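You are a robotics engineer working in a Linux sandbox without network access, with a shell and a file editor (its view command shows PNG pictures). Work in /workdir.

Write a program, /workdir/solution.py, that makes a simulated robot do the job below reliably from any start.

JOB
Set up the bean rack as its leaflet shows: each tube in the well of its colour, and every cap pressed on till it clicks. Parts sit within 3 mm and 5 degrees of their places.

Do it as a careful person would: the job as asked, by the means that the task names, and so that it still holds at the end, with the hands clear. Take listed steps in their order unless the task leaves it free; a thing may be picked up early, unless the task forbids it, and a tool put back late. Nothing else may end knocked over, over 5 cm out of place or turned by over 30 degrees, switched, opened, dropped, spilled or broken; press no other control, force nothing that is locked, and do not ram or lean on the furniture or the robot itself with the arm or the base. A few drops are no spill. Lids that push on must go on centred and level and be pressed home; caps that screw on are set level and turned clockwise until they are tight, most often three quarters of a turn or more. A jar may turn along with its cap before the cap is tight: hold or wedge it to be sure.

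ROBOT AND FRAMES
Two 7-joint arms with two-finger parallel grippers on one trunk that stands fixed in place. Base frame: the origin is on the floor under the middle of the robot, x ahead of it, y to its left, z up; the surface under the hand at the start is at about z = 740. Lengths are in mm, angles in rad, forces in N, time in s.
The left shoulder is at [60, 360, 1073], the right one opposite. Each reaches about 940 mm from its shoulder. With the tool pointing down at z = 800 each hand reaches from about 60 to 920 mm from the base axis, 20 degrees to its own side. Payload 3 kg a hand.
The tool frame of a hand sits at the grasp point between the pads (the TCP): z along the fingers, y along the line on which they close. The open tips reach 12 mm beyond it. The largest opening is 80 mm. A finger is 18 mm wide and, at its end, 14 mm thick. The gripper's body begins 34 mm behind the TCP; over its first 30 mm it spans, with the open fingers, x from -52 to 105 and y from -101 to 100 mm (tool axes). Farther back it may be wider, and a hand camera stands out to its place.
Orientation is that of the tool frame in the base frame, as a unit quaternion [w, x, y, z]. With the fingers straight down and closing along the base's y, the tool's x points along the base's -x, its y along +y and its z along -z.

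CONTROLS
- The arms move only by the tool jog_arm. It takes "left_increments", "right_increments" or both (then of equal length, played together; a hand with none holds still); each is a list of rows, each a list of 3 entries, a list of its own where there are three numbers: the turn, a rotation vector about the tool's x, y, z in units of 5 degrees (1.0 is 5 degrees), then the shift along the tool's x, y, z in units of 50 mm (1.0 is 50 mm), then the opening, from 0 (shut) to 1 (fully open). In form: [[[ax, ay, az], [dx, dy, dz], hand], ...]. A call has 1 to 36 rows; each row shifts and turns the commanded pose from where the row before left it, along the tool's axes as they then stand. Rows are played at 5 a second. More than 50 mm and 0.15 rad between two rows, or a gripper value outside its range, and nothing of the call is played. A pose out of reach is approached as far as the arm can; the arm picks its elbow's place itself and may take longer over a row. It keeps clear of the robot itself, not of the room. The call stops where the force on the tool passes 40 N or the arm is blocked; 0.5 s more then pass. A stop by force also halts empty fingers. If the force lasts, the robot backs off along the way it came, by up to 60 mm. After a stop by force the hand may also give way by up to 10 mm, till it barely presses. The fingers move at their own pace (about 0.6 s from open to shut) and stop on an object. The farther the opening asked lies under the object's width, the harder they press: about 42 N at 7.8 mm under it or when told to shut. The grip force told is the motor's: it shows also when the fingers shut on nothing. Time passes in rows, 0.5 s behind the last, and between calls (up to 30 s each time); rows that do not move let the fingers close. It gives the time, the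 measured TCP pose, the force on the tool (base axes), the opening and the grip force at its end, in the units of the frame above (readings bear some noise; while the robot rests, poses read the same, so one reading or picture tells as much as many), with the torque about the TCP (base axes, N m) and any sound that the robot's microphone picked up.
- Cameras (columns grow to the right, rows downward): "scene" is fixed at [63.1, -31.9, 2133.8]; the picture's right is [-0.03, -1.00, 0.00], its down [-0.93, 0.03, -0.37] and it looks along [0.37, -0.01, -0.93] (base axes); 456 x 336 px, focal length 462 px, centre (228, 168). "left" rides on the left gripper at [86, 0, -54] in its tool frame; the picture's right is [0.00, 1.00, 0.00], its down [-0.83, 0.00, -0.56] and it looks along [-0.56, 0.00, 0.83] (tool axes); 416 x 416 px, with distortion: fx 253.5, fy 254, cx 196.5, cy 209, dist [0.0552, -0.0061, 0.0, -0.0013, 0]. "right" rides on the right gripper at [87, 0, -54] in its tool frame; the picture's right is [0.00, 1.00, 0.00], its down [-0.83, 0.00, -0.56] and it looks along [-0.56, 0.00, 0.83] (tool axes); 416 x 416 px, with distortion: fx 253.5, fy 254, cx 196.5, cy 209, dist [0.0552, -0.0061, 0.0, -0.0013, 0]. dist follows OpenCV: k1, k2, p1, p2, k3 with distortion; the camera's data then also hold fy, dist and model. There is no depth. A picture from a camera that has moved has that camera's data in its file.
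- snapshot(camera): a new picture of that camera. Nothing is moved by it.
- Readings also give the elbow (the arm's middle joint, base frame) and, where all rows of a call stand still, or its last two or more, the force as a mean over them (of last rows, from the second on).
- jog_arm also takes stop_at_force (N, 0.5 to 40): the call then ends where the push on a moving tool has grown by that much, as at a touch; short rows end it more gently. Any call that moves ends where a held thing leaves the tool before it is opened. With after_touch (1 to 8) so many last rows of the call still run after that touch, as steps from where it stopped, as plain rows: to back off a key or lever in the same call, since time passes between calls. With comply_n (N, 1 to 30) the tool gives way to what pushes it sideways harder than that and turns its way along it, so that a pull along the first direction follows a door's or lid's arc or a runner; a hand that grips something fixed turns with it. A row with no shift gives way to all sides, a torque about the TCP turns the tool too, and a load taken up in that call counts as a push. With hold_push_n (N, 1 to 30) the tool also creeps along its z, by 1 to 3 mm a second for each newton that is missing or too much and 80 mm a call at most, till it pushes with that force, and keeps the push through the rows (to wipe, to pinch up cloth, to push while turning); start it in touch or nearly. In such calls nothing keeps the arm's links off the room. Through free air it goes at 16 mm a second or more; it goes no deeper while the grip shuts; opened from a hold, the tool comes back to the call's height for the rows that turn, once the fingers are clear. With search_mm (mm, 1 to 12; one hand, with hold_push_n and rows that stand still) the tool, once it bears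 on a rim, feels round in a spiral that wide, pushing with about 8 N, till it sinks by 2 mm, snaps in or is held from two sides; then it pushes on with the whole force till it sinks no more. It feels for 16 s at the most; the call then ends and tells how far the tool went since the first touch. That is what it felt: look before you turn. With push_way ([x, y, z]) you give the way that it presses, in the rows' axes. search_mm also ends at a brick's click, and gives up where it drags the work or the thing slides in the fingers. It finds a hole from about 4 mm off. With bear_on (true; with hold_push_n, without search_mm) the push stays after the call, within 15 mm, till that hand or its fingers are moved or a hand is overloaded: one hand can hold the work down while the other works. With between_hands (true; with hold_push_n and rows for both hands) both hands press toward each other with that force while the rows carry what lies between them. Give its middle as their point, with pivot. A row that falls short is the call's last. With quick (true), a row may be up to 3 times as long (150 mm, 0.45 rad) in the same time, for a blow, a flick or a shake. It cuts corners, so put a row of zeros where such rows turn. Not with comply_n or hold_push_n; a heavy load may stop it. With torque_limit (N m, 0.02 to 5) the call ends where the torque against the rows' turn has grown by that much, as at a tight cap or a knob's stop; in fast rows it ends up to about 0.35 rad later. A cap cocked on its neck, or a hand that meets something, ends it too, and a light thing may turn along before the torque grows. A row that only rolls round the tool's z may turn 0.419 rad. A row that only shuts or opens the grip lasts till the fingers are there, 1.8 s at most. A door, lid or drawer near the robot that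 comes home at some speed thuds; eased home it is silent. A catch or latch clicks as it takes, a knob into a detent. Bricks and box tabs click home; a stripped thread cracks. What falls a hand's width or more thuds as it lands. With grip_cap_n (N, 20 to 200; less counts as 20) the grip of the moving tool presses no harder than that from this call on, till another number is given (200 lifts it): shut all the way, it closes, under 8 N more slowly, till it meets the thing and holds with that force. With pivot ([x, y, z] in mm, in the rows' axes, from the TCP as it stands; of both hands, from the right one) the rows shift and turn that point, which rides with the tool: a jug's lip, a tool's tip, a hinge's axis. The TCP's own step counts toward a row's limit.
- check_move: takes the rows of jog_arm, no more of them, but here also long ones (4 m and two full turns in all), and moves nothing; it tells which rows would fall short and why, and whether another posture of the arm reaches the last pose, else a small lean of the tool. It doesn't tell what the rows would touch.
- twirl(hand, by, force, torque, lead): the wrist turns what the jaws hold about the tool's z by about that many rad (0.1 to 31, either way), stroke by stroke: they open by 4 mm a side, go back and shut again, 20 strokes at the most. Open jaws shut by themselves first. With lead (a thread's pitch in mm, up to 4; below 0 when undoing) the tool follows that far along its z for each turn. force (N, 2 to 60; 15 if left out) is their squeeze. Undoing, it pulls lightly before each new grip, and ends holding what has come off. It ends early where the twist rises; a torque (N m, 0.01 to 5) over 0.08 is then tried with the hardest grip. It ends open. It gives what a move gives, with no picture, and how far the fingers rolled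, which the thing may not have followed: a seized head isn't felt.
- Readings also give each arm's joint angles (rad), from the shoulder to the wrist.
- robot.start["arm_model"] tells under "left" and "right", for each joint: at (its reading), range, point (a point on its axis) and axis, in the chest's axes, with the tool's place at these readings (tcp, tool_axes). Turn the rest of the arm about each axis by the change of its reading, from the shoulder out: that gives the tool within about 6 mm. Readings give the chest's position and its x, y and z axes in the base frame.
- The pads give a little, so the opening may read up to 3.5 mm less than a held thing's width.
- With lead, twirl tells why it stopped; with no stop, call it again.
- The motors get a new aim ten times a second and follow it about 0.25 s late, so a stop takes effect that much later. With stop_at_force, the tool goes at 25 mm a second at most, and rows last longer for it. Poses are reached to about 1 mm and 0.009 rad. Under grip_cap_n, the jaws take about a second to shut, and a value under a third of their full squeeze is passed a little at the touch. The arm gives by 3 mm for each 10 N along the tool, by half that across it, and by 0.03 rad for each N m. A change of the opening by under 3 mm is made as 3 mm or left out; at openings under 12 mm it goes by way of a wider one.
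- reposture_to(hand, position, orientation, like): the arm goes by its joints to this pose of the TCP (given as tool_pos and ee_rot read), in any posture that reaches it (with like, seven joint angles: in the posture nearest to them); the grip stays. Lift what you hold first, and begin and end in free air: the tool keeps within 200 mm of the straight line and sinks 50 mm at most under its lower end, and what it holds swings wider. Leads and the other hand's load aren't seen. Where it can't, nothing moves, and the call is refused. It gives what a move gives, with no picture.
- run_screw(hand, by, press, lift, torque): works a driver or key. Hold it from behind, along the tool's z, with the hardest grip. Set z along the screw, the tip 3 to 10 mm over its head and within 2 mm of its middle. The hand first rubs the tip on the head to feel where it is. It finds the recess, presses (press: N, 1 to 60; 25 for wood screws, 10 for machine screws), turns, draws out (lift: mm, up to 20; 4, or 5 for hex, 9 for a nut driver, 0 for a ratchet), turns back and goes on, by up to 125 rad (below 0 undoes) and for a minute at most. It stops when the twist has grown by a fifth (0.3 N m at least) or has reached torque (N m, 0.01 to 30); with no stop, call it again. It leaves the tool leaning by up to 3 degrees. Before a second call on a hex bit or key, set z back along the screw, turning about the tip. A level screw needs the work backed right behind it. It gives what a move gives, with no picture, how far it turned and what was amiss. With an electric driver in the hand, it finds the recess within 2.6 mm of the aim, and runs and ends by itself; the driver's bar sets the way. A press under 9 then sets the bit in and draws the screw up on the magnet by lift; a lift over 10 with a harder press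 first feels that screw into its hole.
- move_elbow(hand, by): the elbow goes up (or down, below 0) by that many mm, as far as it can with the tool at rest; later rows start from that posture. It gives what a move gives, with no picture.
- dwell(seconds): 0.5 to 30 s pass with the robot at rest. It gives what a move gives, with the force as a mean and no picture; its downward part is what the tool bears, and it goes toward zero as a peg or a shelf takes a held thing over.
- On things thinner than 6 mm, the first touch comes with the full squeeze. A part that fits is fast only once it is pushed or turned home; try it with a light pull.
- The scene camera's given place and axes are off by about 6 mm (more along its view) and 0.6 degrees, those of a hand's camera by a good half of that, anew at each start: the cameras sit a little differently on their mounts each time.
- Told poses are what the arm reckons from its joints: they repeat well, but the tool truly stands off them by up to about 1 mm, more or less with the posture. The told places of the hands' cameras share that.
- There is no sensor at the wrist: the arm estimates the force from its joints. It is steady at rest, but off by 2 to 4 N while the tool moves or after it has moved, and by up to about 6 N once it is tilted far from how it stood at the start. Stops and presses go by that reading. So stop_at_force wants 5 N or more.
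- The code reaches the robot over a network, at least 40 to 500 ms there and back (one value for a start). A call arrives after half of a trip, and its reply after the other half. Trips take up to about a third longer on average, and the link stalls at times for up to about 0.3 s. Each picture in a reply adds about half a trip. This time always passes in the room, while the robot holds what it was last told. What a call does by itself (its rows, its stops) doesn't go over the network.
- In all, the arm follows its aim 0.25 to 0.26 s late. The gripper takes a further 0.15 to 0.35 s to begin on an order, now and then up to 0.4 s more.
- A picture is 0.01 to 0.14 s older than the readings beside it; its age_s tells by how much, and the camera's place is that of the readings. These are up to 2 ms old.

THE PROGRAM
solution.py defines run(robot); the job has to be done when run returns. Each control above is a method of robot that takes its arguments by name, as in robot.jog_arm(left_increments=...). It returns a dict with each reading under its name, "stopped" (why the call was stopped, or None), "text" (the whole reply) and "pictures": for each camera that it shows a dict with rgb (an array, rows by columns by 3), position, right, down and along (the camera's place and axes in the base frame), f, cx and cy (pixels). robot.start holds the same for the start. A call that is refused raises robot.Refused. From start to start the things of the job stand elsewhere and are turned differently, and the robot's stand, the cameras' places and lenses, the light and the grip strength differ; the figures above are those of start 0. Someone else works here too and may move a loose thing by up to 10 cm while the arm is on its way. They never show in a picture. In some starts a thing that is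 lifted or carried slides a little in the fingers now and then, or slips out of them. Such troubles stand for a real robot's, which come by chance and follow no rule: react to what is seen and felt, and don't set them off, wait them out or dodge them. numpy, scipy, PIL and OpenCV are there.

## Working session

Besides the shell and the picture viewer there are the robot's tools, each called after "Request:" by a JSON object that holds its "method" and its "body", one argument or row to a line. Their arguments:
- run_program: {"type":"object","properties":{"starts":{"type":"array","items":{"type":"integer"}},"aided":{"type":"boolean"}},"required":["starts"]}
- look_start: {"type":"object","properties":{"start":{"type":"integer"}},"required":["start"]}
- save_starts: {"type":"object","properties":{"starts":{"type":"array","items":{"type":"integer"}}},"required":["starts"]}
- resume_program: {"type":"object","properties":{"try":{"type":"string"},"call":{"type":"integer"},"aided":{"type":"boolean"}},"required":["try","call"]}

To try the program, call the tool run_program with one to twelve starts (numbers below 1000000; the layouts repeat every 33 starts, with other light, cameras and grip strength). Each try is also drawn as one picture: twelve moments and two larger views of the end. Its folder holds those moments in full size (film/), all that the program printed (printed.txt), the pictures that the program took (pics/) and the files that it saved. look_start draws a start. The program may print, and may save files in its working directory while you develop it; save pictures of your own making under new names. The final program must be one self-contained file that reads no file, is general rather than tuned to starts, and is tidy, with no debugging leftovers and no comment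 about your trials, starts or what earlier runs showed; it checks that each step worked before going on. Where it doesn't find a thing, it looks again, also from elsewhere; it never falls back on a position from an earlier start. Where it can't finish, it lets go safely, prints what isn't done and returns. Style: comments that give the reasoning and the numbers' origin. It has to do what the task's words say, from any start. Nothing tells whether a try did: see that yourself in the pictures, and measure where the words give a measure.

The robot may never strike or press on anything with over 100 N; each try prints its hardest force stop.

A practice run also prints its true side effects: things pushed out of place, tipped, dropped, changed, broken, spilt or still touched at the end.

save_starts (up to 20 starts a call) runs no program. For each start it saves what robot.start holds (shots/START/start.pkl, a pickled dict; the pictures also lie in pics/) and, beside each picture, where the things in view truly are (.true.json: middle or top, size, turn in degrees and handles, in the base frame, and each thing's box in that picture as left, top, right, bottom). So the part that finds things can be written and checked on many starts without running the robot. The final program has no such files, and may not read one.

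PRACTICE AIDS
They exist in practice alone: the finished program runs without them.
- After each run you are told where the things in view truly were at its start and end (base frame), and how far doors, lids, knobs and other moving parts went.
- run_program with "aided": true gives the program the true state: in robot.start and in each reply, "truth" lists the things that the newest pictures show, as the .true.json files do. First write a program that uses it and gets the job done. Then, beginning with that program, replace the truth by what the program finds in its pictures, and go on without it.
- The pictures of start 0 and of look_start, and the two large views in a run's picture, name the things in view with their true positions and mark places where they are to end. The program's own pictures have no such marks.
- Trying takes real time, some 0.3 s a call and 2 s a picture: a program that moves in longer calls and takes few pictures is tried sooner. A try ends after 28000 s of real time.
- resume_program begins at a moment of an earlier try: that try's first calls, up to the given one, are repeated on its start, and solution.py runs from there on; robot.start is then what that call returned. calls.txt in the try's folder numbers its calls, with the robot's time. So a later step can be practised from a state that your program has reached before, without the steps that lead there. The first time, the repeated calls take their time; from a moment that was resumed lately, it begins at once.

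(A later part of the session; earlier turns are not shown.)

```bash
cd /workdir && cat src/e_room.py src/c_vision.py
```

```text
# ---------------------------------------------------------------- the room and the parts in it

ROOMY = 15.0  # more clearance than this makes no difference
# The wall at the table's left end, its window's frame and the sill, in base axes from the board's middle.
LEFT_WALL = (((-2000, 560, -800), (2000, 900, 2000)), ((-2000, 535, 200), (-60, 900, 2000)),
             ((-2000, 480, 200), (-60, 900, 260)))


class Solid:
    """A box between two corners in the frame T, or the cylinder round z that fills it, to be kept `margin` off."""

    def __init__(self, T, box, is_round=False, margin=2.5):
        low, high = np.array(box, float)
        self.T, self.half = T @ pose((low + high) / 2), (high - low) / 2
        self.is_round, self.margin = is_round, margin
        extent = np.abs(self.T[:3, :3]) @ self.half
        self.low, self.high = self.T[:3, 3] - extent, self.T[:3, 3] + extent

    def distance(self, points):
        local = np.abs((points - self.T[:3, 3]) @ self.T[:3, :3])
        if self.is_round:
            local[..., 0], local[..., 1] = np.hypot(local[..., 0], local[..., 1]), 0
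        beyond = local - self.half
        return np.linalg.norm(beyond.clip(0), axis=-1) + np.minimum(beyond.max(-1), 0) - self.margin

    def skin(self, spacing):
        ticks = [np.linspace(-half, half, int(2 * half / spacing) + 2) for half in self.half]
        points = np.stack(np.meshgrid(*ticks), -1).reshape(-1, 3)
        points = points[(np.abs(points) > self.half - 0.01).any(1)]
        if self.is_round:
            points[:, :2] /= np.maximum(np.hypot(points[:, 0], points[:, 1]) / self.half[0], 1)[:, None]
        return apply(self.T, points)


@lru_cache(maxsize=None)
def hand_skin(gap):
    """Points on the hand, each with a radius: the body's are sparser than the fingers', so they are thicker."""
    skins = [Solid(np.eye(4), box).skin(7 if k < 6 else 14) for k, box in enumerate(hand_boxes(gap))]
    return np.vstack([np.c_[skin, np.full(len(skin), 0 if k < 6 else 3)] for k, skin in enumerate(skins)])


def carried(skin, poses):
    poses = np.reshape(poses, (-1, 4, 4))
    return skin[:, :3] @ poses[:, :3, :3].transpose(0, 2, 1) + poses[:, None, :3, 3]


def gaps(skin, path, solids, within):
    """The room between a skin that is carried along the path and each solid that may come within so many mm."""
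    points, radii = carried(skin, path).reshape(-1, 3), np.tile(skin[:, 3], len(path))
    columns = np.ascontiguousarray(points.T)
    low, high, thickness = columns.min(1), columns.max(1), radii.max()
    for solid in solids:
        slack = within + thickness + solid.margin
        if np.maximum(solid.low - high, low - solid.high).max() < slack:
            near = ((columns > solid.low[:, None] - slack) & (columns < solid.high[:, None] + slack)).all(0)
            if near.any():
                yield (solid.distance(points[near]) - radii[near]).min()


def clearance(skin, path, solids, enough=ROOMY):
    return min([enough, *gaps(skin, path, solids, enough)])


def is_clear(skin, path, solids, room=0.0):
    return all(gap >= room for gap in gaps(skin, path, solids, room))


def fitting(skin, options, solids):
    """Those of the (cost, pose) options in which the skin is clear of the solids, the cheapest first."""
    options = sorted(options, key=lambda option: option[0])
    few, left = skin[::11], np.arange(len(options))
    points = carried(few, [T for _, T in options])
    for solid in solids:  # a few of the points rule out most poses at little cost
        left = left[(solid.distance(points[left]) >= few[:, 3]).all(1)]
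    return (options[k] for k in left if is_clear(skin, [options[k][1]], solids))


class Part:
    """A part of the rack. T is its pose, or None while that is unknown; `grip` is its pose in the holding hand."""
    boxes, is_round, width, step = [], False, 0.0, 30  # step: mm a row while it is carried
    entry, hover = 0.0, 25.0  # how far over its seat it first meets the rack, and from where the seat is looked at
    weight = 1.0  # N, as the arm feels it
    # How much of its outline has to lie on edges for it to count as seen: in the rack, in the fingers, slid in them.
    seated_share, held_share, slid_share = 0.45, 0.4, 0.55

    def __init__(self, name):
        self.name, self.T, self.hand, self.grip = name, None, None, None
        self.seated, self.failures = False, 0

    def solids(self, T=None):
        return [Solid(self.T if T is None else T, box, self.is_round) for box in self.boxes]

    def skin(self, T):
        return np.vstack([solid.skin(8) for solid in self.solids(T)])

    def displacement(self, A, B):
        """How far its corners lie apart between two poses."""
        points = np.vstack([corners(box) for box in self.boxes]) * ((0.7, 0.7, 1) if self.is_round else 1)
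        return np.linalg.norm(apply(A, points) - apply(B, points), axis=1).max()

    def fit(self, views, start, *how, outline=None):
        T, share, points = fit(views, outline or self.outline, start, *how)
        if self.is_round:  # a turn about its own axis does not show, so it must not drift
            T = pose(T[:3, 3], turn(swing(start[:3, 2], T[:3, 2])) @ start[:3, :3])
        return Fit(T, share, points)

    def held_outline(self, eye):
        """Its outline in the fingers."""
        return self.outline(eye)

    def span(self, grip):
        """How wide it is between the fingers, for a grip or its inverse."""
        return self.width

    def squared(self, grip):
        """The grip once the pads have centred the part and turned it parallel to themselves."""
        across = unit(grip[1, :3] * (self.is_round, 1, 0))
        grip = pose(R=turn(swing(grip[:3, :3] @ across, Y))) @ grip
        return shifted(grip, -Y * grip[1, 3])

    def spins(self):
        """The turns about its z that leave it looking the same."""
        return [pose(R=turn(Z * a * DEG)) for a in range(0, 360, 15 if self.is_round else 180)]

    def resting(self, R):
        """The rotation nearest to R in which it rests on a level top."""
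        return turn(swing(R[:, 2], Z if R[2, 2] > -0.3 else -Z)) @ R

    def settle(self):
        """If it seems to lie nearly level on the table or the board, it does so exactly."""
        T = pose(self.T[:3, 3], self.resting(self.T[:3, :3]))
        low = self.skin(T)[:, 2].min()
        rise = min(TABLE - low, BOARD - low, key=abs)
        if abs(rise) < 3.5 and self.displacement(T, self.T) < 3.5:
            self.T = shifted(T, Z * rise)

    def shoving_yaws(self):
        """The headings in which it goes straight when it is pushed at its middle."""
        if self.is_round and abs(self.T[2, 2]) > 0.7:
            return np.arange(0, 360, 30) * DEG
        length = self.T[:3, 2 if self.is_round else 0]
        return np.arctan2(length[1], length[0]) + np.arange(0, 360, 90) * DEG

    def grasps(self):
        """(cost, tool pose in its frame): the fingers close across it, at any slant about their closing line."""
        first = pose(R=axes(Z, self.T[2, :3] + 1e-3 * X)) if self.is_round else np.eye(4)  # x points uphill
        spins = np.array(self.spins())
        return [(cost, grasp) for cost, slant, spot, back in self.holds()
                for grasp in first @ pose(spot) @ spins @ tool_pose((0, 0, 0), 0, slant * DEG) @ pose(-Z * back)]


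HALF_TURNS = [np.eye(4), pose(R=turn(Z * np.pi))]
SLANTS = (0, -12, 12, -24, 24)


class Base(Part):
    boxes = [((-143, -46, -BASE_HEIGHT), (143, 30, -WELL_DEPTH)), ((-121, -23, -WELL_DEPTH), (121, 23, 0))]
    boxes += [((x - 9, -9, -WELL_DEPTH), (x + 9, 9, PIN_TOP)) for x in (-POST_X, POST_X)]
    width, weight, step = 2 * BLOCK_HALF[1], 16.0, 18  # gently, as the fingers get only 6 mm of the block
    outline = staticmethod(base_outline)

    def holds(self):
        """(cost, slant, spot, how far the TCP stays back). The tips stop 3 mm over the plate, and then feel for it.

        With more slant, just a corner of each pad would hold it, and it would swing.
        """
        return [((slant / 8) ** 2, slant, Z * (3 - WELL_DEPTH), 12 + 9 * np.tan(abs(slant) * DEG))
                for slant in (0, -6, 6, -12, 12)]


class Bar(Part):
    boxes = [((-143, y, -BAR_THICK), (143, y + 8, 0)) for y in (-23, 15)]  # the wood to both sides of the holes
    width, entry, hover = 2 * BAR_HALF[1], PIN_TOP - SHOULDER, 55.0
    outline = seated_outline = staticmethod(bar_outline)

    def holds(self):
        return [((x / 70) ** 2 + (slant / 15) ** 2 + (back + 3) / 4, slant, X * x, back)
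                for x in range(-125, 126, 25) for slant in SLANTS for back in (-3, 1, 4.5)]

    def grasps(self):
        """Where something lies against its side, the fingers can still go into two holes."""
        return super().grasps() + [
            (9 + (x / 50) ** 2 + (slant / 12) ** 2 + back / 4,
             tool_pose(X * x, yaw * DEG, slant * DEG) @ pose(-Z * back))
            for x in (-75, -25, 25, 75) for yaw in (-90, 90) for slant in (0, -10, 10, -20, 20) for back in (2, 4.5)]

    def span(self, grip):
        return self.width if abs(grip[1, 1]) > 0.5 else WEB

    def squared(self, grip):
        return grip if self.span(grip) == WEB else super().squared(grip)


class Tube(Part):
    boxes, is_round = [((-TUBE_RADIUS, -TUBE_RADIUS, -TUBE_HALF), (TUBE_RADIUS, TUBE_RADIUS, TUBE_HALF))], True
    width, entry, hover = 2 * TUBE_RADIUS, BAR_SEAT[2, 3] + WELL_DEPTH, 75.0
    seated_share, slid_share = 0.35, 0.78

    def __init__(self, colour):
        super().__init__(colour + " tube")
        self.colour, self.outline, self.turned = colour, tube_outline(colour, foil=True), False
        self.seated_outline = tube_outline(colour, foil=True, in_rack=True)

    def resting(self, R):
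        return super().resting(R) if abs(R[2, 2]) > 0.7 else turn(swing(R[:, 2], unit(R[:, 2] * (1, 1, 0)))) @ R

    def holds(self):
        """From an end, or from the side. There the camera had best be away from the end that is handed over."""
        return [((slant / 15) ** 2, 90 - 90 * end + slant, Z * end * (TUBE_HALF - 15), 0)
                for end in (1, -1) for slant in SLANTS] + [
            (cost + back / 4 + (side > 0) + max(0, abs(slant) - 24) / 3, side * 90 + slant, Z * z, back)
            for cost, z in ((0, 0), (0.5, -14), (1.5, -28), (6, 14), (7, 28))
            for side in (-1, 1) for slant in SLANTS + (-36, 36, -48, 48) for back in (0, 2, 5)]


class Cap(Part):
    boxes, is_round = [((-CAP_RADIUS, -CAP_RADIUS, -CAP_HALF), (CAP_RADIUS, CAP_RADIUS, CAP_HALF))], True
    width, entry, hover = 2 * CAP_RADIUS, 2 * CAP_HALF - 4, 62.0
    outline = seated_outline = staticmethod(cap_outline)
    # A bare tube's end matches up to half of its outline, and so do the fingers' edges.
    seated_share, held_share, slid_share = 0.6, 0.7, 0.85

    def __init__(self, tube):
        super().__init__(f"cap for the {tube.name}")
        self.tube, self.clicked = tube, False

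    def held_outline(self, eye):
        return cap_outline(eye, "any")  # in the hand's shadow it may be darker than what lies behind it

    def holds(self):
        """With the TCP 5.5 mm short of its middle, the tips stay 2.5 mm over what it stands on."""
        return [((((slant + 90) % 180 - 90) / 15) ** 2 + (back - 5.5) / 3, slant, 0 * Z, back)
                for slant in range(-180, 180, 6) for back in (5.5, 7.5, 10)]


class Room:
    """What the hands have to keep clear of."""

    def __init__(self):
        self.base, self.bar, self.tubes = Base("base"), Bar("guide bar"), [Tube(colour) for colour in COLOURS]
        self.caps = [Cap(tube) for tube in self.tubes]
        self.parts = [self.base, self.bar] + self.tubes + self.caps
        self.board = self.leaflet = self.wood = None
        self.reserved = []  # solids that are kept free for the base

    def held_by(self, hand):
        return next((p for p in self.parts if p.hand == hand), None)

    def standing(self):
        return [p for p in self.parts if p.T is not None and not p.hand]

    def solids(self, without=()):
        solids = [Solid(np.eye(4), ((0, -2000, 0), (2000, 2000, TABLE)), margin=1)]
        if self.board is not None:
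            x, y = BOARD_HALF
            boxes = [((-x, -y, TABLE - BOARD), (x, y, 0))] + [((r - 5, -105, 0), (r + 5, -45, 9)) for r in (-75, 75)]
            solids += [Solid(self.board, box, margin=1) for box in boxes]  # the board, and the bar's rests on it
            solids.append(Solid(self.board, ((-2000, 340, -20), (2000, 900, 2000))))  # the wall behind the table
            solids += [Solid(pose(self.board[:3, 3]), box) for box in LEFT_WALL]
        if self.leaflet is not None:
            sheet = (-LEAFLET_HALF_WIDTH, 0, 0), (LEAFLET_HALF_WIDTH, 150, LEAFLET_LENGTH)
            solids.append(Solid(self.leaflet @ pose(R=turn(-X * LEAFLET_LEAN)), sheet, margin=10))
        return solids + [solid for p in self.standing() if p not in without for solid in p.solids()]

    def clutter(self, points):
        """How much of the table under these points is covered, by whatever thing: 0 to 1."""
        on_board = (np.abs(apply(inverse(self.board), points)[:, :2]) < np.add(BOARD_HALF, 8)).all(1)
        return np.mean(~on_board * ramp(on_plan(self.wood, points), 0.6, 0.2))

    def is_safe(self, spot):
        """Whether the spot is well inside the table, whose edge lies 400 mm before the board's middle."""
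        x, y, _ = apply(inverse(self.board), spot)
        return abs(x) < 480 and y > -370

    def under(self, part):
        """What has to be in place before this part."""
        return part.tube if part in self.caps else self.bar if part in self.tubes else self.base

    def seat_of(self, part):
        if part is self.bar:
            return self.base.T @ BAR_SEAT
        if part in self.tubes:
            return self.base.T @ pose((well_x(part.colour), 0, TUBE_HALF - WELL_DEPTH))
        return part.tube.T @ CAP_SEAT

# ---------------------------------------------------------------- pictures

def ramp(value, low, high):
    return np.clip((value - low) / (high - low), 0, 1)


def corners(box):
    return np.array(list(itertools.product(*np.transpose(box))), float)


class View:
    """One picture of a hand camera, with the maps that the searches read."""

    def __init__(self, picture, hand, tool, gap, mounts):
        self.hand, self.tool, self.mounts = hand, tool, mounts
        self.told = pose(picture["position"], axes(picture["along"], np.array(picture["right"])))
        self.focal = np.array([picture["f"], picture.get("fy", picture["f"])])
        self.centre = np.array([picture["cx"], picture["cy"]])
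        self.dist = np.array(picture.get("dist", np.zeros(5)), float)
        self.rgb = picture["rgb"].astype(np.float32)
        smooth = cv2.GaussianBlur(self.rgb, (0, 0), 0.8)
        hue, saturation, _ = cv2.split(cv2.cvtColor((smooth + 3) / 258, cv2.COLOR_RGB2HSV))
        self.light = np.log(smooth.mean(2) + 8)
        self.red, self.blue = np.log(smooth[..., 0] + 8), np.log(smooth[..., 2] + 8)
        self.paint = {name: ramp(np.abs((hue - middle + 180) % 360 - 180), spread + 3, spread - 3)
                      * ramp(saturation, least - 0.07, least + 0.03)
                      for name, (middle, spread, least) in PAINT.items()}
        self.wood = ramp(np.abs(hue - 32), 22, 16) * ramp(saturation, 0.2, 0.3) * ramp(saturation, 0.75, 0.68)
        self.free = np.zeros(self.light.shape, np.float32)
        self.free[2:-2, 2:-2] = 1
        for box in hand_boxes(gap)[:6]:
            # 2 mm of margin, but none on the pads' side, where a held thing shows
            self.hide(apply(tool, corners(box + [[-2, 0, -1], [2, 0, 0]])))

    @property
    def camera(self):
        return self.told @ self.mounts[self.hand]

    def hide(self, points):
        """Takes the picture of a convex body out of use."""
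        pixels = self.project(points, limit=3)
        pixels = pixels[np.isfinite(pixels).all(1)]
        if len(pixels):
            cv2.fillConvexPoly(self.free, cv2.convexHull(np.round(pixels).astype(np.int32)), 0)

    def project(self, points, limit=1.4):
        """Pixels of the points; not a number behind the camera and far outside the picture."""
        local = apply(inverse(self.camera), points)
        xy = local[..., :2] / np.where(local[..., 2:] > 10, local[..., 2:], np.nan)
        x, y = xy[..., 0], xy[..., 1]
        k1, k2, p1, p2, k3 = self.dist
        r2 = x * x + y * y
        r2 = np.where(r2 < limit ** 2, np.minimum(r2, 2), np.nan)
        scale = 1 + r2 * (k1 + r2 * (k2 + r2 * k3))
        bent = np.stack([x * scale + 2 * p1 * x * y + p2 * (r2 + 2 * x * x),
                         y * scale + 2 * p2 * x * y + p1 * (r2 + 2 * y * y)], -1)
        return bent * self.focal + self.centre

    def on_level(self, pixel, height):
        """Where the pixel's ray meets a level plane."""
        K = np.array([[self.focal[0], 0, self.centre[0]], [0, self.focal[1], self.centre[1]], [0, 0, 1]])
        ray = self.camera[:3, :3] @ np.r_[cv2.undistortPoints(np.float64([[pixel]]), K, self.dist).ravel(), 1]
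        return self.camera[:3, 3] + ray * (height - self.camera[2, 3]) / min(ray[2], -1e-3)

    def scale(self, point):
        """Pixels per mm at the point."""
        return self.focal[0] / np.linalg.norm(point - self.camera[:3, 3], axis=-1)

    def read(self, image, points):
        """The image's values at the points, and whether each is in sight."""
        pixels = self.project(points)
        return sample(image, pixels), sample(self.free, pixels) > 0.99


def sample(image, pixels):
    """Bilinear values; 0 outside the image."""
    flat = np.nan_to_num(pixels.reshape(-1, 2), nan=-9).astype(np.float32)
    rows = np.concatenate([flat, np.zeros((1024 - len(flat) % 1024, 2), np.float32)]).reshape(-1, 1024, 2)
    values = cv2.remap(image, rows, None, cv2.INTER_LINEAR).reshape((-1,) + image.shape[2:])
    return values[:len(flat)].reshape(pixels.shape[:-1] + image.shape[2:])


# ---------------------------------------------------------------- outlines, and fitting them to edges
# An outline gives, for a camera at `eye` in the thing's frame, pieces (points, tangents, outward ways, kind).
# The kind says what the edge looks like going outward: "fall" gets darker, a colour's name leaves that colour,
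# "white" leaves a cap's white, "any" is any change.

def ring(radius, z=0.0, count=24, x=0.0):
    way = np.array([heading(a) for a in (np.arange(count) + 0.5) * 2 * np.pi / count])
    return way * radius + (x, 0, z), np.cross(Z, way), way


def hole(x, radius, count=20):
    points, tangents, way = ring(radius, 0, count, x)
    return points, tangents, -way, "fall"


def rectangle(middle, half, counts):
    points, tangents, ways = [], [], []
    for (along, across), count, sign in itertools.product(((0, 1), (1, 0)), [counts], (-1, 1)):
        for t in np.linspace(-0.85, 0.85, count[along]):
            tangents.append(np.eye(3)[along])
            ways.append(np.eye(3)[across] * sign)
            points.append(middle + tangents[-1] * t * half[along] + ways[-1] * half[across])
    return np.array(points), np.array(tangents), np.array(ways)


def only(piece, keep, kind):
    """The piece with just the points to keep."""
    return piece[0][keep], piece[1][keep], piece[2][keep], kind


def faces(piece, eye):
    """Whether the side wall at each point is turned to the eye."""
    return ((eye - piece[0]) * piece[2]).sum(1) > 0


def flanks(eye, radius, heights, kind):
    """The two straight sides of a cylinder round z."""
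    spread = np.arccos(min(1, radius / max(np.hypot(eye[0], eye[1]), 1e-6)))
    ways = np.repeat([heading(np.arctan2(eye[1], eye[0]) + s * spread) for s in (-1, 1)], len(heights), axis=0)
    piece = ways * radius + np.outer(np.tile(heights, 2), Z), np.tile(Z, (len(ways), 1)), ways
    return only(piece, np.full(len(ways), spread > 0.5), kind)


def plank_outline(half, holes, counts=(18, 4), kind="fall"):
    """Where a plank's side is in sight, its upper edge hardly shows, so that edge is left out."""
    edge = rectangle(np.zeros(3), half, counts)
    return lambda eye: holes + [only(edge, ~faces(edge, eye), kind)]


board_outline = plank_outline(BOARD_HALF, [], (30, 16), "any")
bar_face = plank_outline(BAR_HALF, [hole(well_x(c), HOLE_RADIUS) for c in COLOURS]
                         + [hole(s * POST_X, PIN_HOLE_RADIUS, 8) for s in (-1, 1)])
block_outline = plank_outline(BLOCK_HALF, [hole(well_x(c), WELL_RADIUS) for c in COLOURS])
LABELS = [rectangle(np.array([well_x(c), LABEL_Y, -WELL_DEPTH]), LABEL_HALF, (5, 3)) + (c,) for c in COLOURS]


def bar_outline(eye):
    """The face that is turned to the eye, unless the eye only grazes it."""
    depth = BAR_THICK * (eye[2] < 0)
    return [(p[0] - Z * depth,) + p[1:] for p in bar_face(eye) if abs(eye[2]) > 0.25 * abs(eye[1])]


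def base_outline(eye):
    # From behind, the block hides the labels' inner edges.
    return block_outline(eye) + [only(p, (p[2][:, 1] < 0.5) | (eye[1] < 0.2 * eye[2]), p[3]) for p in LABELS]


def rack_outline(eye):
    """The base with the bar on it: the bar, and the labels where it does not hide them."""
    labels = [only(p, np.full(len(p[0]), eye[1] < 0.1 * eye[2]), p[3]) for p in LABELS]
    return labels + [(p[0] + BAR_SEAT[:3, 3],) + p[1:] for p in bar_outline(eye - BAR_SEAT[:3, 3])]


def tube_outline(colour, foil=False, in_rack=False):
    def outline(eye):
        lowest = 4 if in_rack else BAND[0]  # the bar's upper face lies 2 mm over a seated tube's middle
        pieces = [flanks(eye, TUBE_RADIUS, np.linspace(lowest + 4, BAND[1] - 4, 10), colour)]
        for z, way in zip(BAND, (-Z, Z)):
            points, tangents, radial = ring(TUBE_RADIUS, z, 32)
            square_on = (unit(eye - points) * radial).sum(1) > 0.15
            pieces.append(only((points, tangents, np.tile(way, (32, 1))), square_on & (z >= lowest), colour))
        if foil and eye[2] > TUBE_HALF + 15:
            pieces.append(ring(FOIL_RADIUS, TUBE_HALF, 32) + ("any",))
        return pieces
    return outline


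def cap_outline(eye, edge="white"):
    """The rim turned to the eye, the far rim where the wall is in sight, the flanks, and the bore's near side."""
    up = np.sign(eye[2])
    near, far = ring(CAP_RADIUS, up * CAP_HALF, 36), ring(CAP_RADIUS, -up * CAP_HALF, 36)
    points, tangents, ways = bore = ring(CAP_BORE, -CAP_HALF)
    return [only(near, ~faces(near, eye), edge), only(near, faces(near, eye), "any" if up > 0 else "fall"),
            only(far, faces(far, eye), edge), flanks(eye, CAP_RADIUS, (-5, 0, 5), edge),
            only((points, tangents, -ways), faces(bore, eye) & (up < 0), "fall")]


def edge_strength(view, pixels, kind):
    """How much of an edge of this kind lies at each place of the search lines (0.5 px apart)."""
    slope = gaussian_filter1d(sample(view.rgb, pixels), 1.6, axis=1, order=1, mode="nearest") * 2
    if kind == "fall":
        return -slope.mean(2)
    if kind == "white":  # against wood, blue falls the most; against the grey board, red does
        return np.maximum(-slope[..., 2], np.maximum(-slope[..., 0], slope[..., 0] - slope[..., 2]))
    strength = np.sqrt((slope ** 2).mean(2))
    if kind in PAINT:
        paint = np.pad(sample(view.paint[kind], pixels), ((0, 0), (6, 6)), "edge")
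        strength *= np.clip(paint[:, :-12] - paint[:, 12:], 0, 1)
    return strength


def find_edges(view, outline, T, reach):
    """Looks across the outline, `reach` mm to either side.

    Returns for each point in sight: how it moves across its edge with a nudge of T (px), how far its edge lies
    (px) and whether one was found.
    """
    span = np.ceil(np.clip(reach * view.scale(T[:3, 3]), 1.5, 20))
    steps = np.arange(-span - 1, span + 1.1, 0.5)
    slopes, misses, found = [np.zeros((0, 6))], [np.zeros(0)], [np.zeros(0, bool)]
    for points, tangents, ways, kind in outline(inverse(T)[:3] @ view.camera[:, 3]):
        pixels, along, outward, *moved = view.project(apply(T, points + 0.1 * np.array(
            [0 * points, tangents, ways] + [0 * points + axis for axis in (X, Y, Z)])))
        normal = unit((along - pixels) @ [[0, 1], [-1, 0]])
        normal *= np.sign(((outward - pixels) * normal).sum(1))[:, None]
        lines = pixels[:, None] + steps[:, None] * normal[:, None]
        clear = sample(view.free, lines) > 0.99
        seen = clear[:, np.abs(steps) <= 2].all(1)
        if not seen.any():
            continue
        strength = edge_strength(view, lines[seen], kind)
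        inner = strength[:, 1:-1]
        peaks = (inner > strength[:, :-2]) & (inner >= strength[:, 2:]) & clear[seen][:, 1:-1]
        best = (inner * peaks / (1 + (steps[1:-1] / span) ** 2)).argmax(1)
        row = np.arange(len(best))
        before, top, after = (strength[row, best + k] for k in range(3))
        misses.append(steps[best + 1] + 0.25 * (before - after) / np.minimum(before - 2 * top + after, -1e-6))
        found.append(peaks[row, best] & (top > 2.5))  # grey levels a pixel: more than the grain makes
        shift = ((np.array(moved) - pixels) * normal).sum(2).T[seen] / 0.1
        slopes.append(np.hstack([shift, np.cross(points[seen], shift)]))
    return np.vstack(slopes), np.concatenate(misses), np.concatenate(found)


EDGE_NOISE = 0.5  # px; more than a single edge errs by, as neighbouring points err alike
ARM_NOISE = np.diag([0.4] * 3 + [0.08 * DEG] * 3) ** 2  # how far one picture's told pose is off against another's
FREE = np.array([30, 30, 30, 0.3, 0.3, 0.3])  # a slack that hardly holds a fit

Fit = namedtuple("Fit", "T share points")  # a pose, the share of its outline that lies on edges, the points in sight


def equations(edges, step, tolerance):
    """One picture's normal equations for a nudge, with stray edges weighted down."""
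    slopes, misses, found = edges
    weights = found / (1 + ((misses - slopes @ step) / tolerance) ** 2) ** 2 / EDGE_NOISE ** 2
    H, g = slopes.T @ (slopes * weights[:, None]), slopes.T @ (weights * misses)
    fade = np.linalg.inv(np.eye(6) + H @ ARM_NOISE)
    return fade @ H, fade @ g


def fit(views, outline, start, slack=FREE, reaches=(8, 5, 3, 2, 1.5), frame=np.eye(4)):
    """Fits a pose, held to `start` within `slack` (shifts and turns in the axes of `frame`).

    Round by round, edges are sought as many mm to either side as `reaches` says.
    """
    scaled = np.kron(np.eye(2), frame[:3, :3].T @ start[:3, :3]) / np.asarray(slack, float)[:, None]
    T, prior = start, scaled.T @ scaled
    for reach in reaches:
        edges = [find_edges(view, outline, T, reach) for view in views]
        drift = inverse(start) @ T
        pull = -prior @ np.r_[drift[:3, 3], rotvec(drift[:3, :3])]
        step = np.zeros(6)
        for share in (1, 0.6, 0.4, 0.3):
            parts = [equations(e, step, max(0.9, share * reach * v.scale(T[:3, 3]))) for e, v in zip(edges, views)]
            step = np.linalg.solve(prior + sum(H for H, _ in parts), pull + sum(g for _, g in parts))
        T = T @ nudge(step)
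    hits = np.concatenate([found & (np.abs(misses - slopes @ step) < max(1.2, 0.5 * reach * view.scale(T[:3, 3])))
                           for view, (slopes, misses, found) in zip(views, edges)])
    return Fit(T, hits.sum() / max(len(hits), 1), len(hits))


def best_match(fits):
    return max(fits, key=lambda result: result.share, default=Fit(None, 0, 0))


def best_pose(fits, least_share):
    best = best_match(fits)
    return best.T if best.share > least_share else None


def calibrate(views, things, mounts):
    """Finds how the cameras really sit on the hands, from things (outline, pose, slack) seen from many sides."""
    poses = [T for _, T, _ in things]
    # A hand camera sits about 3 mm and 0.4 degrees off its told place.
    slack = np.concatenate([[3] * 3 + [0.4 * DEG] * 3] * 2 + [s for _, _, s in things])
    total = np.zeros(len(slack))
    for reach in (8, 5, 3, 2, 2):
        A, b = np.diag(1 / slack ** 2), -total / slack ** 2
        for view, (k, (outline, _, _)) in itertools.product(views, enumerate(things)):
            edges = find_edges(view, outline, poses[k], reach)
            if edges[2].sum() < 40:
                continue
            # Moving the camera looks like moving the thing the other way.
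            relative = inverse(poses[k]) @ view.camera
            R, p = relative[:3, :3], relative[:3, 3]
            link = np.zeros((6, len(slack)))
            first = 6 * HANDS.index(view.hand)
            link[:, first:first + 6] = -np.block([[R, np.cross(p, R.T).T], [0 * R, R]])
            link[:, 12 + 6 * k:18 + 6 * k] = np.eye(6)
            H, g = equations(edges, np.zeros(6), max(1.2, 0.5 * reach * view.scale(poses[k][:3, 3])))
            A, b = A + link.T @ H @ link, b + link.T @ g
        step = np.linalg.solve(A, b)
        total += step
        for hand, change in zip(HANDS, step[:12].reshape(2, 6)):
            mounts[hand] = mounts[hand] @ nudge(change)
        poses = [T @ nudge(change) for T, change in zip(poses, step[12:].reshape(-1, 6))]
    return poses
```

```bash
cd /workdir && cat src/a_head.py src/a_parts.py && sed -n 380,625p src/g_job.py
```

```text
"""Sets up the bean rack in the leaflet's order: base, guide bar, tubes, caps.

The hand cameras first survey the table. Each part is then looked at closely before it is taken, in the fingers, and
in the rack. Tubes that lie and caps that are upside down are turned by passing them from hand to hand. Whenever a
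check fails, everything is found anew and the work goes on from what is really there.

Lengths are in mm, forces in N, angles in rad. Poses are 4 x 4 matrices in the robot's base frame.
"""
import itertools
from collections import namedtuple
from contextlib import contextmanager, suppress
from functools import lru_cache

import cv2
import numpy as np
from scipy.ndimage import gaussian_filter1d, maximum_filter
from scipy.spatial.transform import Rotation

HANDS = ("left", "right")
SIDE = {"left": 1, "right": -1}
OTHER = {"left": "right", "right": "left"}
X, Y, Z = np.eye(3)
DOWN = np.diag([-1.0, 1.0, -1.0])  # fingers down, camera on the robot's side
DEG = np.pi / 180


class Trouble(Exception):
    """A step did not work out."""


# ---------------------------------------------------------------- geometry

def unit(v):
    return v / (np.linalg.norm(v, axis=-1, keepdims=True) + 1e-12)


def turn(rotvec):
    return cv2.Rodrigues(np.asarray(rotvec, float))[0]


def rotvec(R):
    return Rotation.from_matrix(R).as_rotvec()


def pose(position=(0, 0, 0), R=np.eye(3)):
    T = np.eye(4)
    T[:3, :3], T[:3, 3] = R, position
    return T


def nudge(step):
    """The pose of a six-vector: a shift, then a rotation vector."""
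    return pose(step[:3], turn(step[3:]))


def inverse(T):
    return pose(-T[:3, :3].T @ T[:3, 3], T[:3, :3].T)


def apply(T, points):
    return np.asarray(points, float) @ T[:3, :3].T + T[:3, 3]


def shifted(T, by):
    return pose(T[:3, 3] + by, T[:3, :3])


def distance(A, B):
    return np.linalg.norm(A[:3, 3] - B[:3, 3])


def angle_between(A, B):
    return np.linalg.norm(rotvec(A[:3, :3].T @ B[:3, :3]))


def swing(a, b):
    """The rotation vector of the shortest turn from direction a to direction b."""
    axis = np.cross(a, b)
    return unit(axis) * np.arctan2(np.linalg.norm(axis), a @ b)


def axes(z, x):
    """A rotation with this z axis and its x axis as near to x as can be."""
    z = unit(np.asarray(z, float))
    x = unit(x - z * (z @ x))
    return np.column_stack([x, np.cross(z, x), z])


def heading(yaw):
    return np.array([np.cos(yaw), np.sin(yaw), 0.0])


def tool_pose(position, yaw=0.0, tilt=0.0):
    """Fingers down, turned about the vertical, then tilted about their closing line (above 0: camera up)."""
    return pose(position, turn(Z * yaw) @ DOWN @ turn(Y * tilt))


def lean_and_yaw(T):
    lean = swing(-Z, T[:3, 2])
    x = turn(-lean) @ T[:3, 0]
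    return lean, np.arctan2(-x[1], -x[0])


def lean_of(tool):
    return np.arccos(np.clip(-tool[2, 2], -1, 1))


def wrapped(angle):
    return (angle + np.pi) % (2 * np.pi) - np.pi


def segment(A, B, step, long_way=False):
    """Poses from A (left out) to B, a row apart. The wrist may roll the long way round."""
    (lean_a, yaw_a), (lean_b, yaw_b) = lean_and_yaw(A), lean_and_yaw(B)
    roll = wrapped(yaw_b - yaw_a)
    if long_way:
        roll -= np.sign(roll) * 2 * np.pi
    way = B[:3, 3] - A[:3, 3]
    angle = abs(roll) + np.linalg.norm(lean_b - lean_a)
    count = int(np.ceil(max(1, np.linalg.norm(way) / step, angle / 0.14)))  # a row may turn 0.15 rad
    return [pose(A[:3, 3] + way * t, turn(lean_a + (lean_b - lean_a) * t) @ turn(Z * (yaw_a + roll * t)) @ DOWN)
            for t in np.arange(1, count + 1) / count]


# ---------------------------------------------------------------- the things of the job
# The table's height is given; all other sizes and the colours were measured in calibrated hand-camera pictures.

TABLE = 740.0
BOARD = TABLE + 16
BOARD_HALF = (290.0, 130.0)  # the board's origin is in the middle of its upper face; its y points away from the robot
LEAFLET_HALF_WIDTH, LEAFLET_LENGTH, LEAFLET_LEAN = 210.0, 297.0, 27 * DEG  # origin in the middle of its foot
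COLOURS = ("red", "yellow", "green", "blue", "purple")  # the wells' order along x, and the leaflet's order
PITCH = 50.0

# Base: origin on the wooden block, over the middle well; the labels lie towards -y.
BASE_HEIGHT = 19.0
WELL_RADIUS, WELL_DEPTH = 15.9, 7.0
BLOCK_HALF = (121.0, 23.0)
LABEL_Y, LABEL_HALF = -34.0, (21.0, 8.5)
POST_X, SHOULDER, PIN_TOP = 132.0, 32.0, 46.0

# Bar: origin in the middle of its upper face. It starts on two rests of 9 mm that are part of the board.
BAR_HALF, BAR_THICK = (143.0, 23.0), 10.0
HOLE_RADIUS, PIN_HOLE_RADIUS = 15.7, 4.6
WEB = 22.5  # between fingers in two holes: 18.6 mm of wood, and the pads' edges meet the curved walls sooner
BAR_ON_RESTS = BOARD + 9 + BAR_THICK
BAR_SEAT = pose(Z * (SHOULDER + BAR_THICK))

# Tube: origin in its middle, z towards the foil. The beans end 9 mm above the band and 22 mm below it.
TUBE_RADIUS, TUBE_HALF, FOIL_RADIUS = 15.0, 47.5, 14.4
BAND = (-22.5, 30.5)
BAND_MIDDLE = sum(BAND) / 2
REVERSED = pose(R=turn(np.pi * X))
TUBE_REVERSED = pose(2 * BAND_MIDDLE * Z) @ REVERSED  # the same band with the foil at its other end

# Cap: origin in its middle, z towards the closed end.
CAP_RADIUS, CAP_BORE, CAP_HALF = 18.0, 15.6, 9.0
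CAP_SEAT = pose(Z * (TUBE_HALF + 4 - CAP_HALF))  # once it has clicked, its top lies 4 mm over the foil
LEANING_TILT = 35 * DEG  # within 5 degrees, when it leans from the table on the board's edge
LEANING_HEIGHT = TABLE + CAP_RADIUS * np.sin(LEANING_TILT) + CAP_HALF * np.cos(LEANING_TILT)

# Bands and labels as (hue in degrees, its tolerance, least saturation). Wood has hue 30 and stays under 0.6.
PAINT = {"red": (2, 14, 0.48), "yellow": (46, 13, 0.68), "green": (118, 38, 0.3),
         "blue": (222, 20, 0.44), "purple": (282, 28, 0.3)}


def well_x(colour):
    return PITCH * (COLOURS.index(colour) - 2)


def hand_boxes(gap):
    """The hand in its tool frame, as (low corner, high corner): tips and shanks of the fingers, then the rest.

    The outer sizes are the robot's given ones; how they divide into boxes was measured with the other hand's camera.
    """
    fingers = [((-9, 0, -7), (9, 15, 12)), ((-10, 6, -17), (10, 22, -7)), ((-11, 10, -36), (11, 28, -17))]
    boxes = [np.sort((np.array(box) + Y * gap / 2) * (1, side, 1), axis=0) for box in fingers for side in (-1, 1)]
    return boxes + [np.array(box, float) for box in (
        ((-28, -102, -105), (28, 102, -34)),    # body
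        ((-53, -16, -72), (-28, 16, -35)),      # box on its back
        ((28, -7, -100), (76, 7, -68)),         # camera stalk
        ((72, -16, -90), (106, 16, -42)),       # camera
        ((-60, -60, -170), (60, 60, -105)))]    # flange

            self.carry(taker, move.route[1])
            self.see_offer(part, taker)
            if part.displacement(planned, part.grip) < 9:
                part.grip, part.hand = self.close_on(part, taker, part.T @ grasp), taker
                arms.grip(giver, part.width + SPARES[0])
                self.carry(giver, segment(arms.aim[giver], backed(arms.aim[giver]), 20))
                self.check_hold(taker)
                self.park(giver)
                return True
        return False

    def line_up(self, part, places, most_lean=SEATING_LEAN):
        """Carries the part over one of the places, and looks. Returns that place, the opening and the picture."""
        hand = part.hand
        self.park(OTHER[hand])
        for _ in range(3):
            move = self.planner.put(part, places, hand, self.planner.state(hand), part.grip, most_lean)
            if move is None:
                return None
            place = move.tool @ part.grip
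            self.carry(hand, move.route)
            self.see_grip(part, view := self.look(hand))
            if part.displacement(place, move.tool @ part.grip) < 8:
                return place, move.opening, view
        raise Trouble(f"the {part.name} keeps sliding in the fingers")

    def lower(self, part, place, entry):
        """Lowers the part till it stands, feeling for the way in where it catches. Tells whether it got down."""
        arms, hand, tool = self.arms, part.hand, place @ inverse(part.grip)
        start = shifted(tool, Z * (entry + 7))
        self.carry(hand, segment(arms.aim[hand], shifted(start, Z * 13), 15))
        self.carry(hand, segment(arms.aim[hand], start, 4))
        for searches_left in (2, 1, 0):
            bottom = shifted(start, Z * (tool[2, 3] - 6 - start[2, 3]))
            arms.play(hand, [start] + segment(start, bottom, 2), stop_at_force=TOUCH)
            self.check_hold(hand)
            if arms.pose(hand)[2, 3] - tool[2, 3] < (4.5 if entry else 8):
                return True
            if entry and searches_left:  # else just go on: under a heavy load, the force reading can fake a touch
                arms.play(hand, [arms.aim[hand]] * 3, hold_push_n=8, search_mm=4.5, push_way=(-tool[2, :3]).tolist())
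            start = arms.aim[hand]
        self.carry(hand, segment(arms.aim[hand], shifted(arms.aim[hand], Z * (entry + 20)), 8))
        return False

    def press(self, hand):
        """Presses down harder and harder till the cap clicks. Only the last step passes the arm's stop at 40 N."""
        arms = self.arms
        for force in (12, 19, 26, 32, 37, 50):
            deeper = np.clip((force - arms.force(hand)[2]) / STIFFNESS, 0.5, 4)
            if arms.clicked or arms.play(hand, [shifted(arms.aim[hand], -Z * deeper)] * 2):
                break
        arms.play(hand, [shifted(arms.pose(hand), Z * 0.5)])

    def release(self, part, opening):
        arms, hand = self.arms, part.hand
        part.T, part.hand = arms.pose(hand) @ part.grip, None
        arms.grip(hand, opening)
        self.carry(hand, segment(arms.aim[hand], shifted(arms.aim[hand], Z * 75), 15))
        return self.look(hand)

    def leave(self, part, away_from=None):
        """Puts a held part down on a free place."""
        def over_a_place():
            now = self.arms.aim[part.hand] @ part.grip
            return self.line_up(part, self.planner.spare_places(part, now[:3, :3], away_from), MOST_LEAN)

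        found = over_a_place()
        if found is None and part is not self.room.base:  # the wrist may be wound up
            self.park(part.hand)
            found = over_a_place()
        if not (found and self.lower(part, found[0], 0)):
            raise Trouble(f"there is no place to leave the {part.name}")
        place, opening, _ = found
        view = self.release(part, opening)
        part.T = pose(place[:3, 3], part.resting(place[:3, :3]))
        part.T = shifted(part.T, Z * (part.skin(place)[:, 2].min() - part.skin(part.T)[:, 2].min()))
        self.look_again(part, view)

    def clear_way(self):
        """Puts aside what lies on the base's site, and the standing tubes on its way there.

        The base is heavy and the fingers get little of it, so it has to travel low: if it slips, it then lands upright.
        """
        tried = []
        while site := next((site for site in self.planner.sites() if not set(site.on_it) & set(tried)), None):
            self.room.reserved = self.planner.way_to(site.T)
            blocking = [part for part in site.blocking if part not in tried]
            if not blocking:
                return
            moved = self.put_aside(blocking)
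            tried += [moved] if moved else blocking

    def set_base(self):
        """Sets the base flat on its site."""
        def places():
            return [(site.cost, site.T) for site in self.planner.sites() if not site.on_it]

        base = self.room.base
        if not base.hand:
            self.clear_way()
            if not places():
                raise Trouble("there is no place for the base")
            self.take(base, places()[:4])
        found = self.line_up(base, places(), MOST_LEAN)
        if not (found and self.lower(base, found[0], 0)):
            raise Trouble("the base could not be set down")
        view = self.release(base, found[1])
        base.T, base.seated = found[0], True
        self.look_again(base, view)

    def look_past_bar(self, hand):
        """A picture of the base from one side, as the bar in the fingers hides it."""
        over = self.arms.aim[hand]
        aside = 95 * over[:3, 1] * np.sign(over[0, 1])
        if not (self.go(hand, shifted(over, aside)) or self.go(hand, shifted(over, -aside))):
            raise Trouble("there is no view of the base")
        view = self.look(hand)
        self.go(hand, over)
        return view

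    def install(self, part):
        """Brings the bar, a tube or a cap to its seat."""
        room = self.room

        def places():
            return [(0, room.seat_of(part) @ spin) for spin in part.spins()]

        if not part.hand:
            self.take(part, places())
        for _ in range(4):
            found = self.line_up(part, places())
            if found is None:
                if part.is_round and self.hand_over(part, places()):
                    continue
                part.failures += 1
                self.leave(part)  # where it has room, it can be taken in a better way
                if part.failures > 2:  # or else something stands too near the rack
                    self.put_aside(self.neighbours(room.seat_of(part), 160, part), room.base.T)
                return
            (place, opening, view), hand = found, part.hand
            spin = inverse(room.seat_of(part)) @ place
            self.see_seat(part, self.look_past_bar(hand) if part is room.bar else view)
            self.arms.clicked = False
            if self.lower(part, room.seat_of(part) @ spin, part.entry):
                if isinstance(part, Cap):
                    self.press(hand)
                view = self.release(part, opening)
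                self.see_on_rack(part, [self.hide_around(view, part.T, but=[part, room.bar, room.under(part)])])
                if isinstance(part, Cap) and self.arms.clicked:  # that tells more than a picture can
                    part.T, part.seated, part.clicked = room.seat_of(part), True, True
                if not part.seated:
                    raise Trouble(f"the {part.name} does not seem to sit right")
                return
        self.leave(part)
        raise Trouble(f"the {part.name} does not go in")

    def press_again(self, cap):
        """Presses a cap that has not clicked with the shut fingertips."""
        arms = self.arms
        hand = min(HANDS, key=lambda h: distance(arms.aim[h], cap.T))
        self.park(OTHER[hand])
        tips = tool_pose(apply(cap.T, Z * (CAP_HALF + 12)), -SIDE[hand] * 60 * DEG)
        if not self.go(hand, shifted(tips, Z * 30)):
            raise Trouble(f"the {cap.name} is out of reach")
        arms.grip(hand, 0)
        arms.clicked = False
        arms.line(hand, shifted(tips, -Z * 6), 3, stop_at_force=TOUCH)
        self.press(hand)
        self.carry(hand, segment(arms.aim[hand], shifted(tips, Z * 60), 15))
        cap.clicked = arms.clicked
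        if not cap.clicked:
            cap.failures += MOST_FAILURES

    # ---- the order of things

    def undone(self):
        return [p for p in self.room.parts if not p.seated or isinstance(p, Cap) and not p.clicked]

    def next_part(self):
        """The leaflet's next part that has something to sit on. One that has failed too often waits for the others."""
        room = self.room
        ready = [part for part in self.undone()
                 if part.failures < 1.5 * MOST_FAILURES and (part is room.base or room.under(part).seated)]
        return min(ready, key=lambda part: part.failures >= MOST_FAILURES, default=None)

    def step(self, part):
        for held in [p for p in self.room.parts if p.hand and p is not part]:
            self.leave(held)
        if part.T is None and not part.hand:
            part.failures += 2
            raise Trouble(f"the {part.name} was not found")
        if part is self.room.base:
            self.set_base()
        elif part.seated:
            self.press_again(part)
        else:
            self.install(part)

    def do(self):
        doubts, part = 1, self.room.base  # doubts: how many checks have failed since everything was last found
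        for _ in range(MOST_STEPS):
            try:
                if doubts:
                    self.survey()
                doubts, part = 0, self.next_part()
                if part:
                    self.step(part)
                    continue
                if self.room.base.seated:
                    self.check_seats()
                if self.next_part() is None:
                    return
                doubts = 1
            except Exception as trouble:  # whatever it was, the way on begins with a new look at everything
                print("Trouble:", trouble)
                doubts += 1
                if doubts > MOST_SURVEYS:
                    return
                if part:
                    part.failures += 1

    def let_go(self, part):
        """Leaves a part on a free place or, failing that, lowers it gently onto whatever lies below."""
        with suppress(Exception):
            self.leave(part)
        if part.hand:
            here = self.arms.aim[part.hand]
            self.arms.line(part.hand, shifted(here, Z * (TABLE - here[2, 3])), 5, stop_at_force=TOUCH)
            self.release(part, part.span(part.grip) + SPARES[0])

    def finish(self):
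        for hand in HANDS:
            try:
                if part := self.room.held_by(hand):
                    self.let_go(part)
                self.park(hand)
            except (Trouble, self.robot.Refused) as trouble:
                print(f"The {hand} hand is not parked:", trouble)
        undone = [part.name for part in self.undone()]
        print("Not done: " + ", ".join(undone) if undone else "The rack is set up, and all five caps have clicked.")


def run(robot):
    job = Job(robot)
    job.do()
    job.finish()
```

```bash
cd /workdir && cat runs/028_start1012/printed.txt; ls runs/028_start1012
```

```text
Trouble: the purple tube has left the fingers
Trouble: the cap for the green tube has left the fingers
Trouble: the cap for the blue tube is not where it was
Trouble: the cap for the blue tube was not found
Trouble: the cap for the blue tube was not found
Trouble: the cap for the blue tube was not found
Trouble: the cap for the purple tube was not found
Trouble: the cap for the purple tube was not found
Trouble: the cap for the purple tube was not found
Trouble: the cap for the blue tube was not found
Trouble: the cap for the blue tube is not where it was
Trouble: the cap for the purple tube was not found
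Trouble: the cap for the purple tube was not found
Not done: cap for the blue tube, cap for the purple tube
calls.txt
film
film.png
pics
printed.txt
solution.py
```

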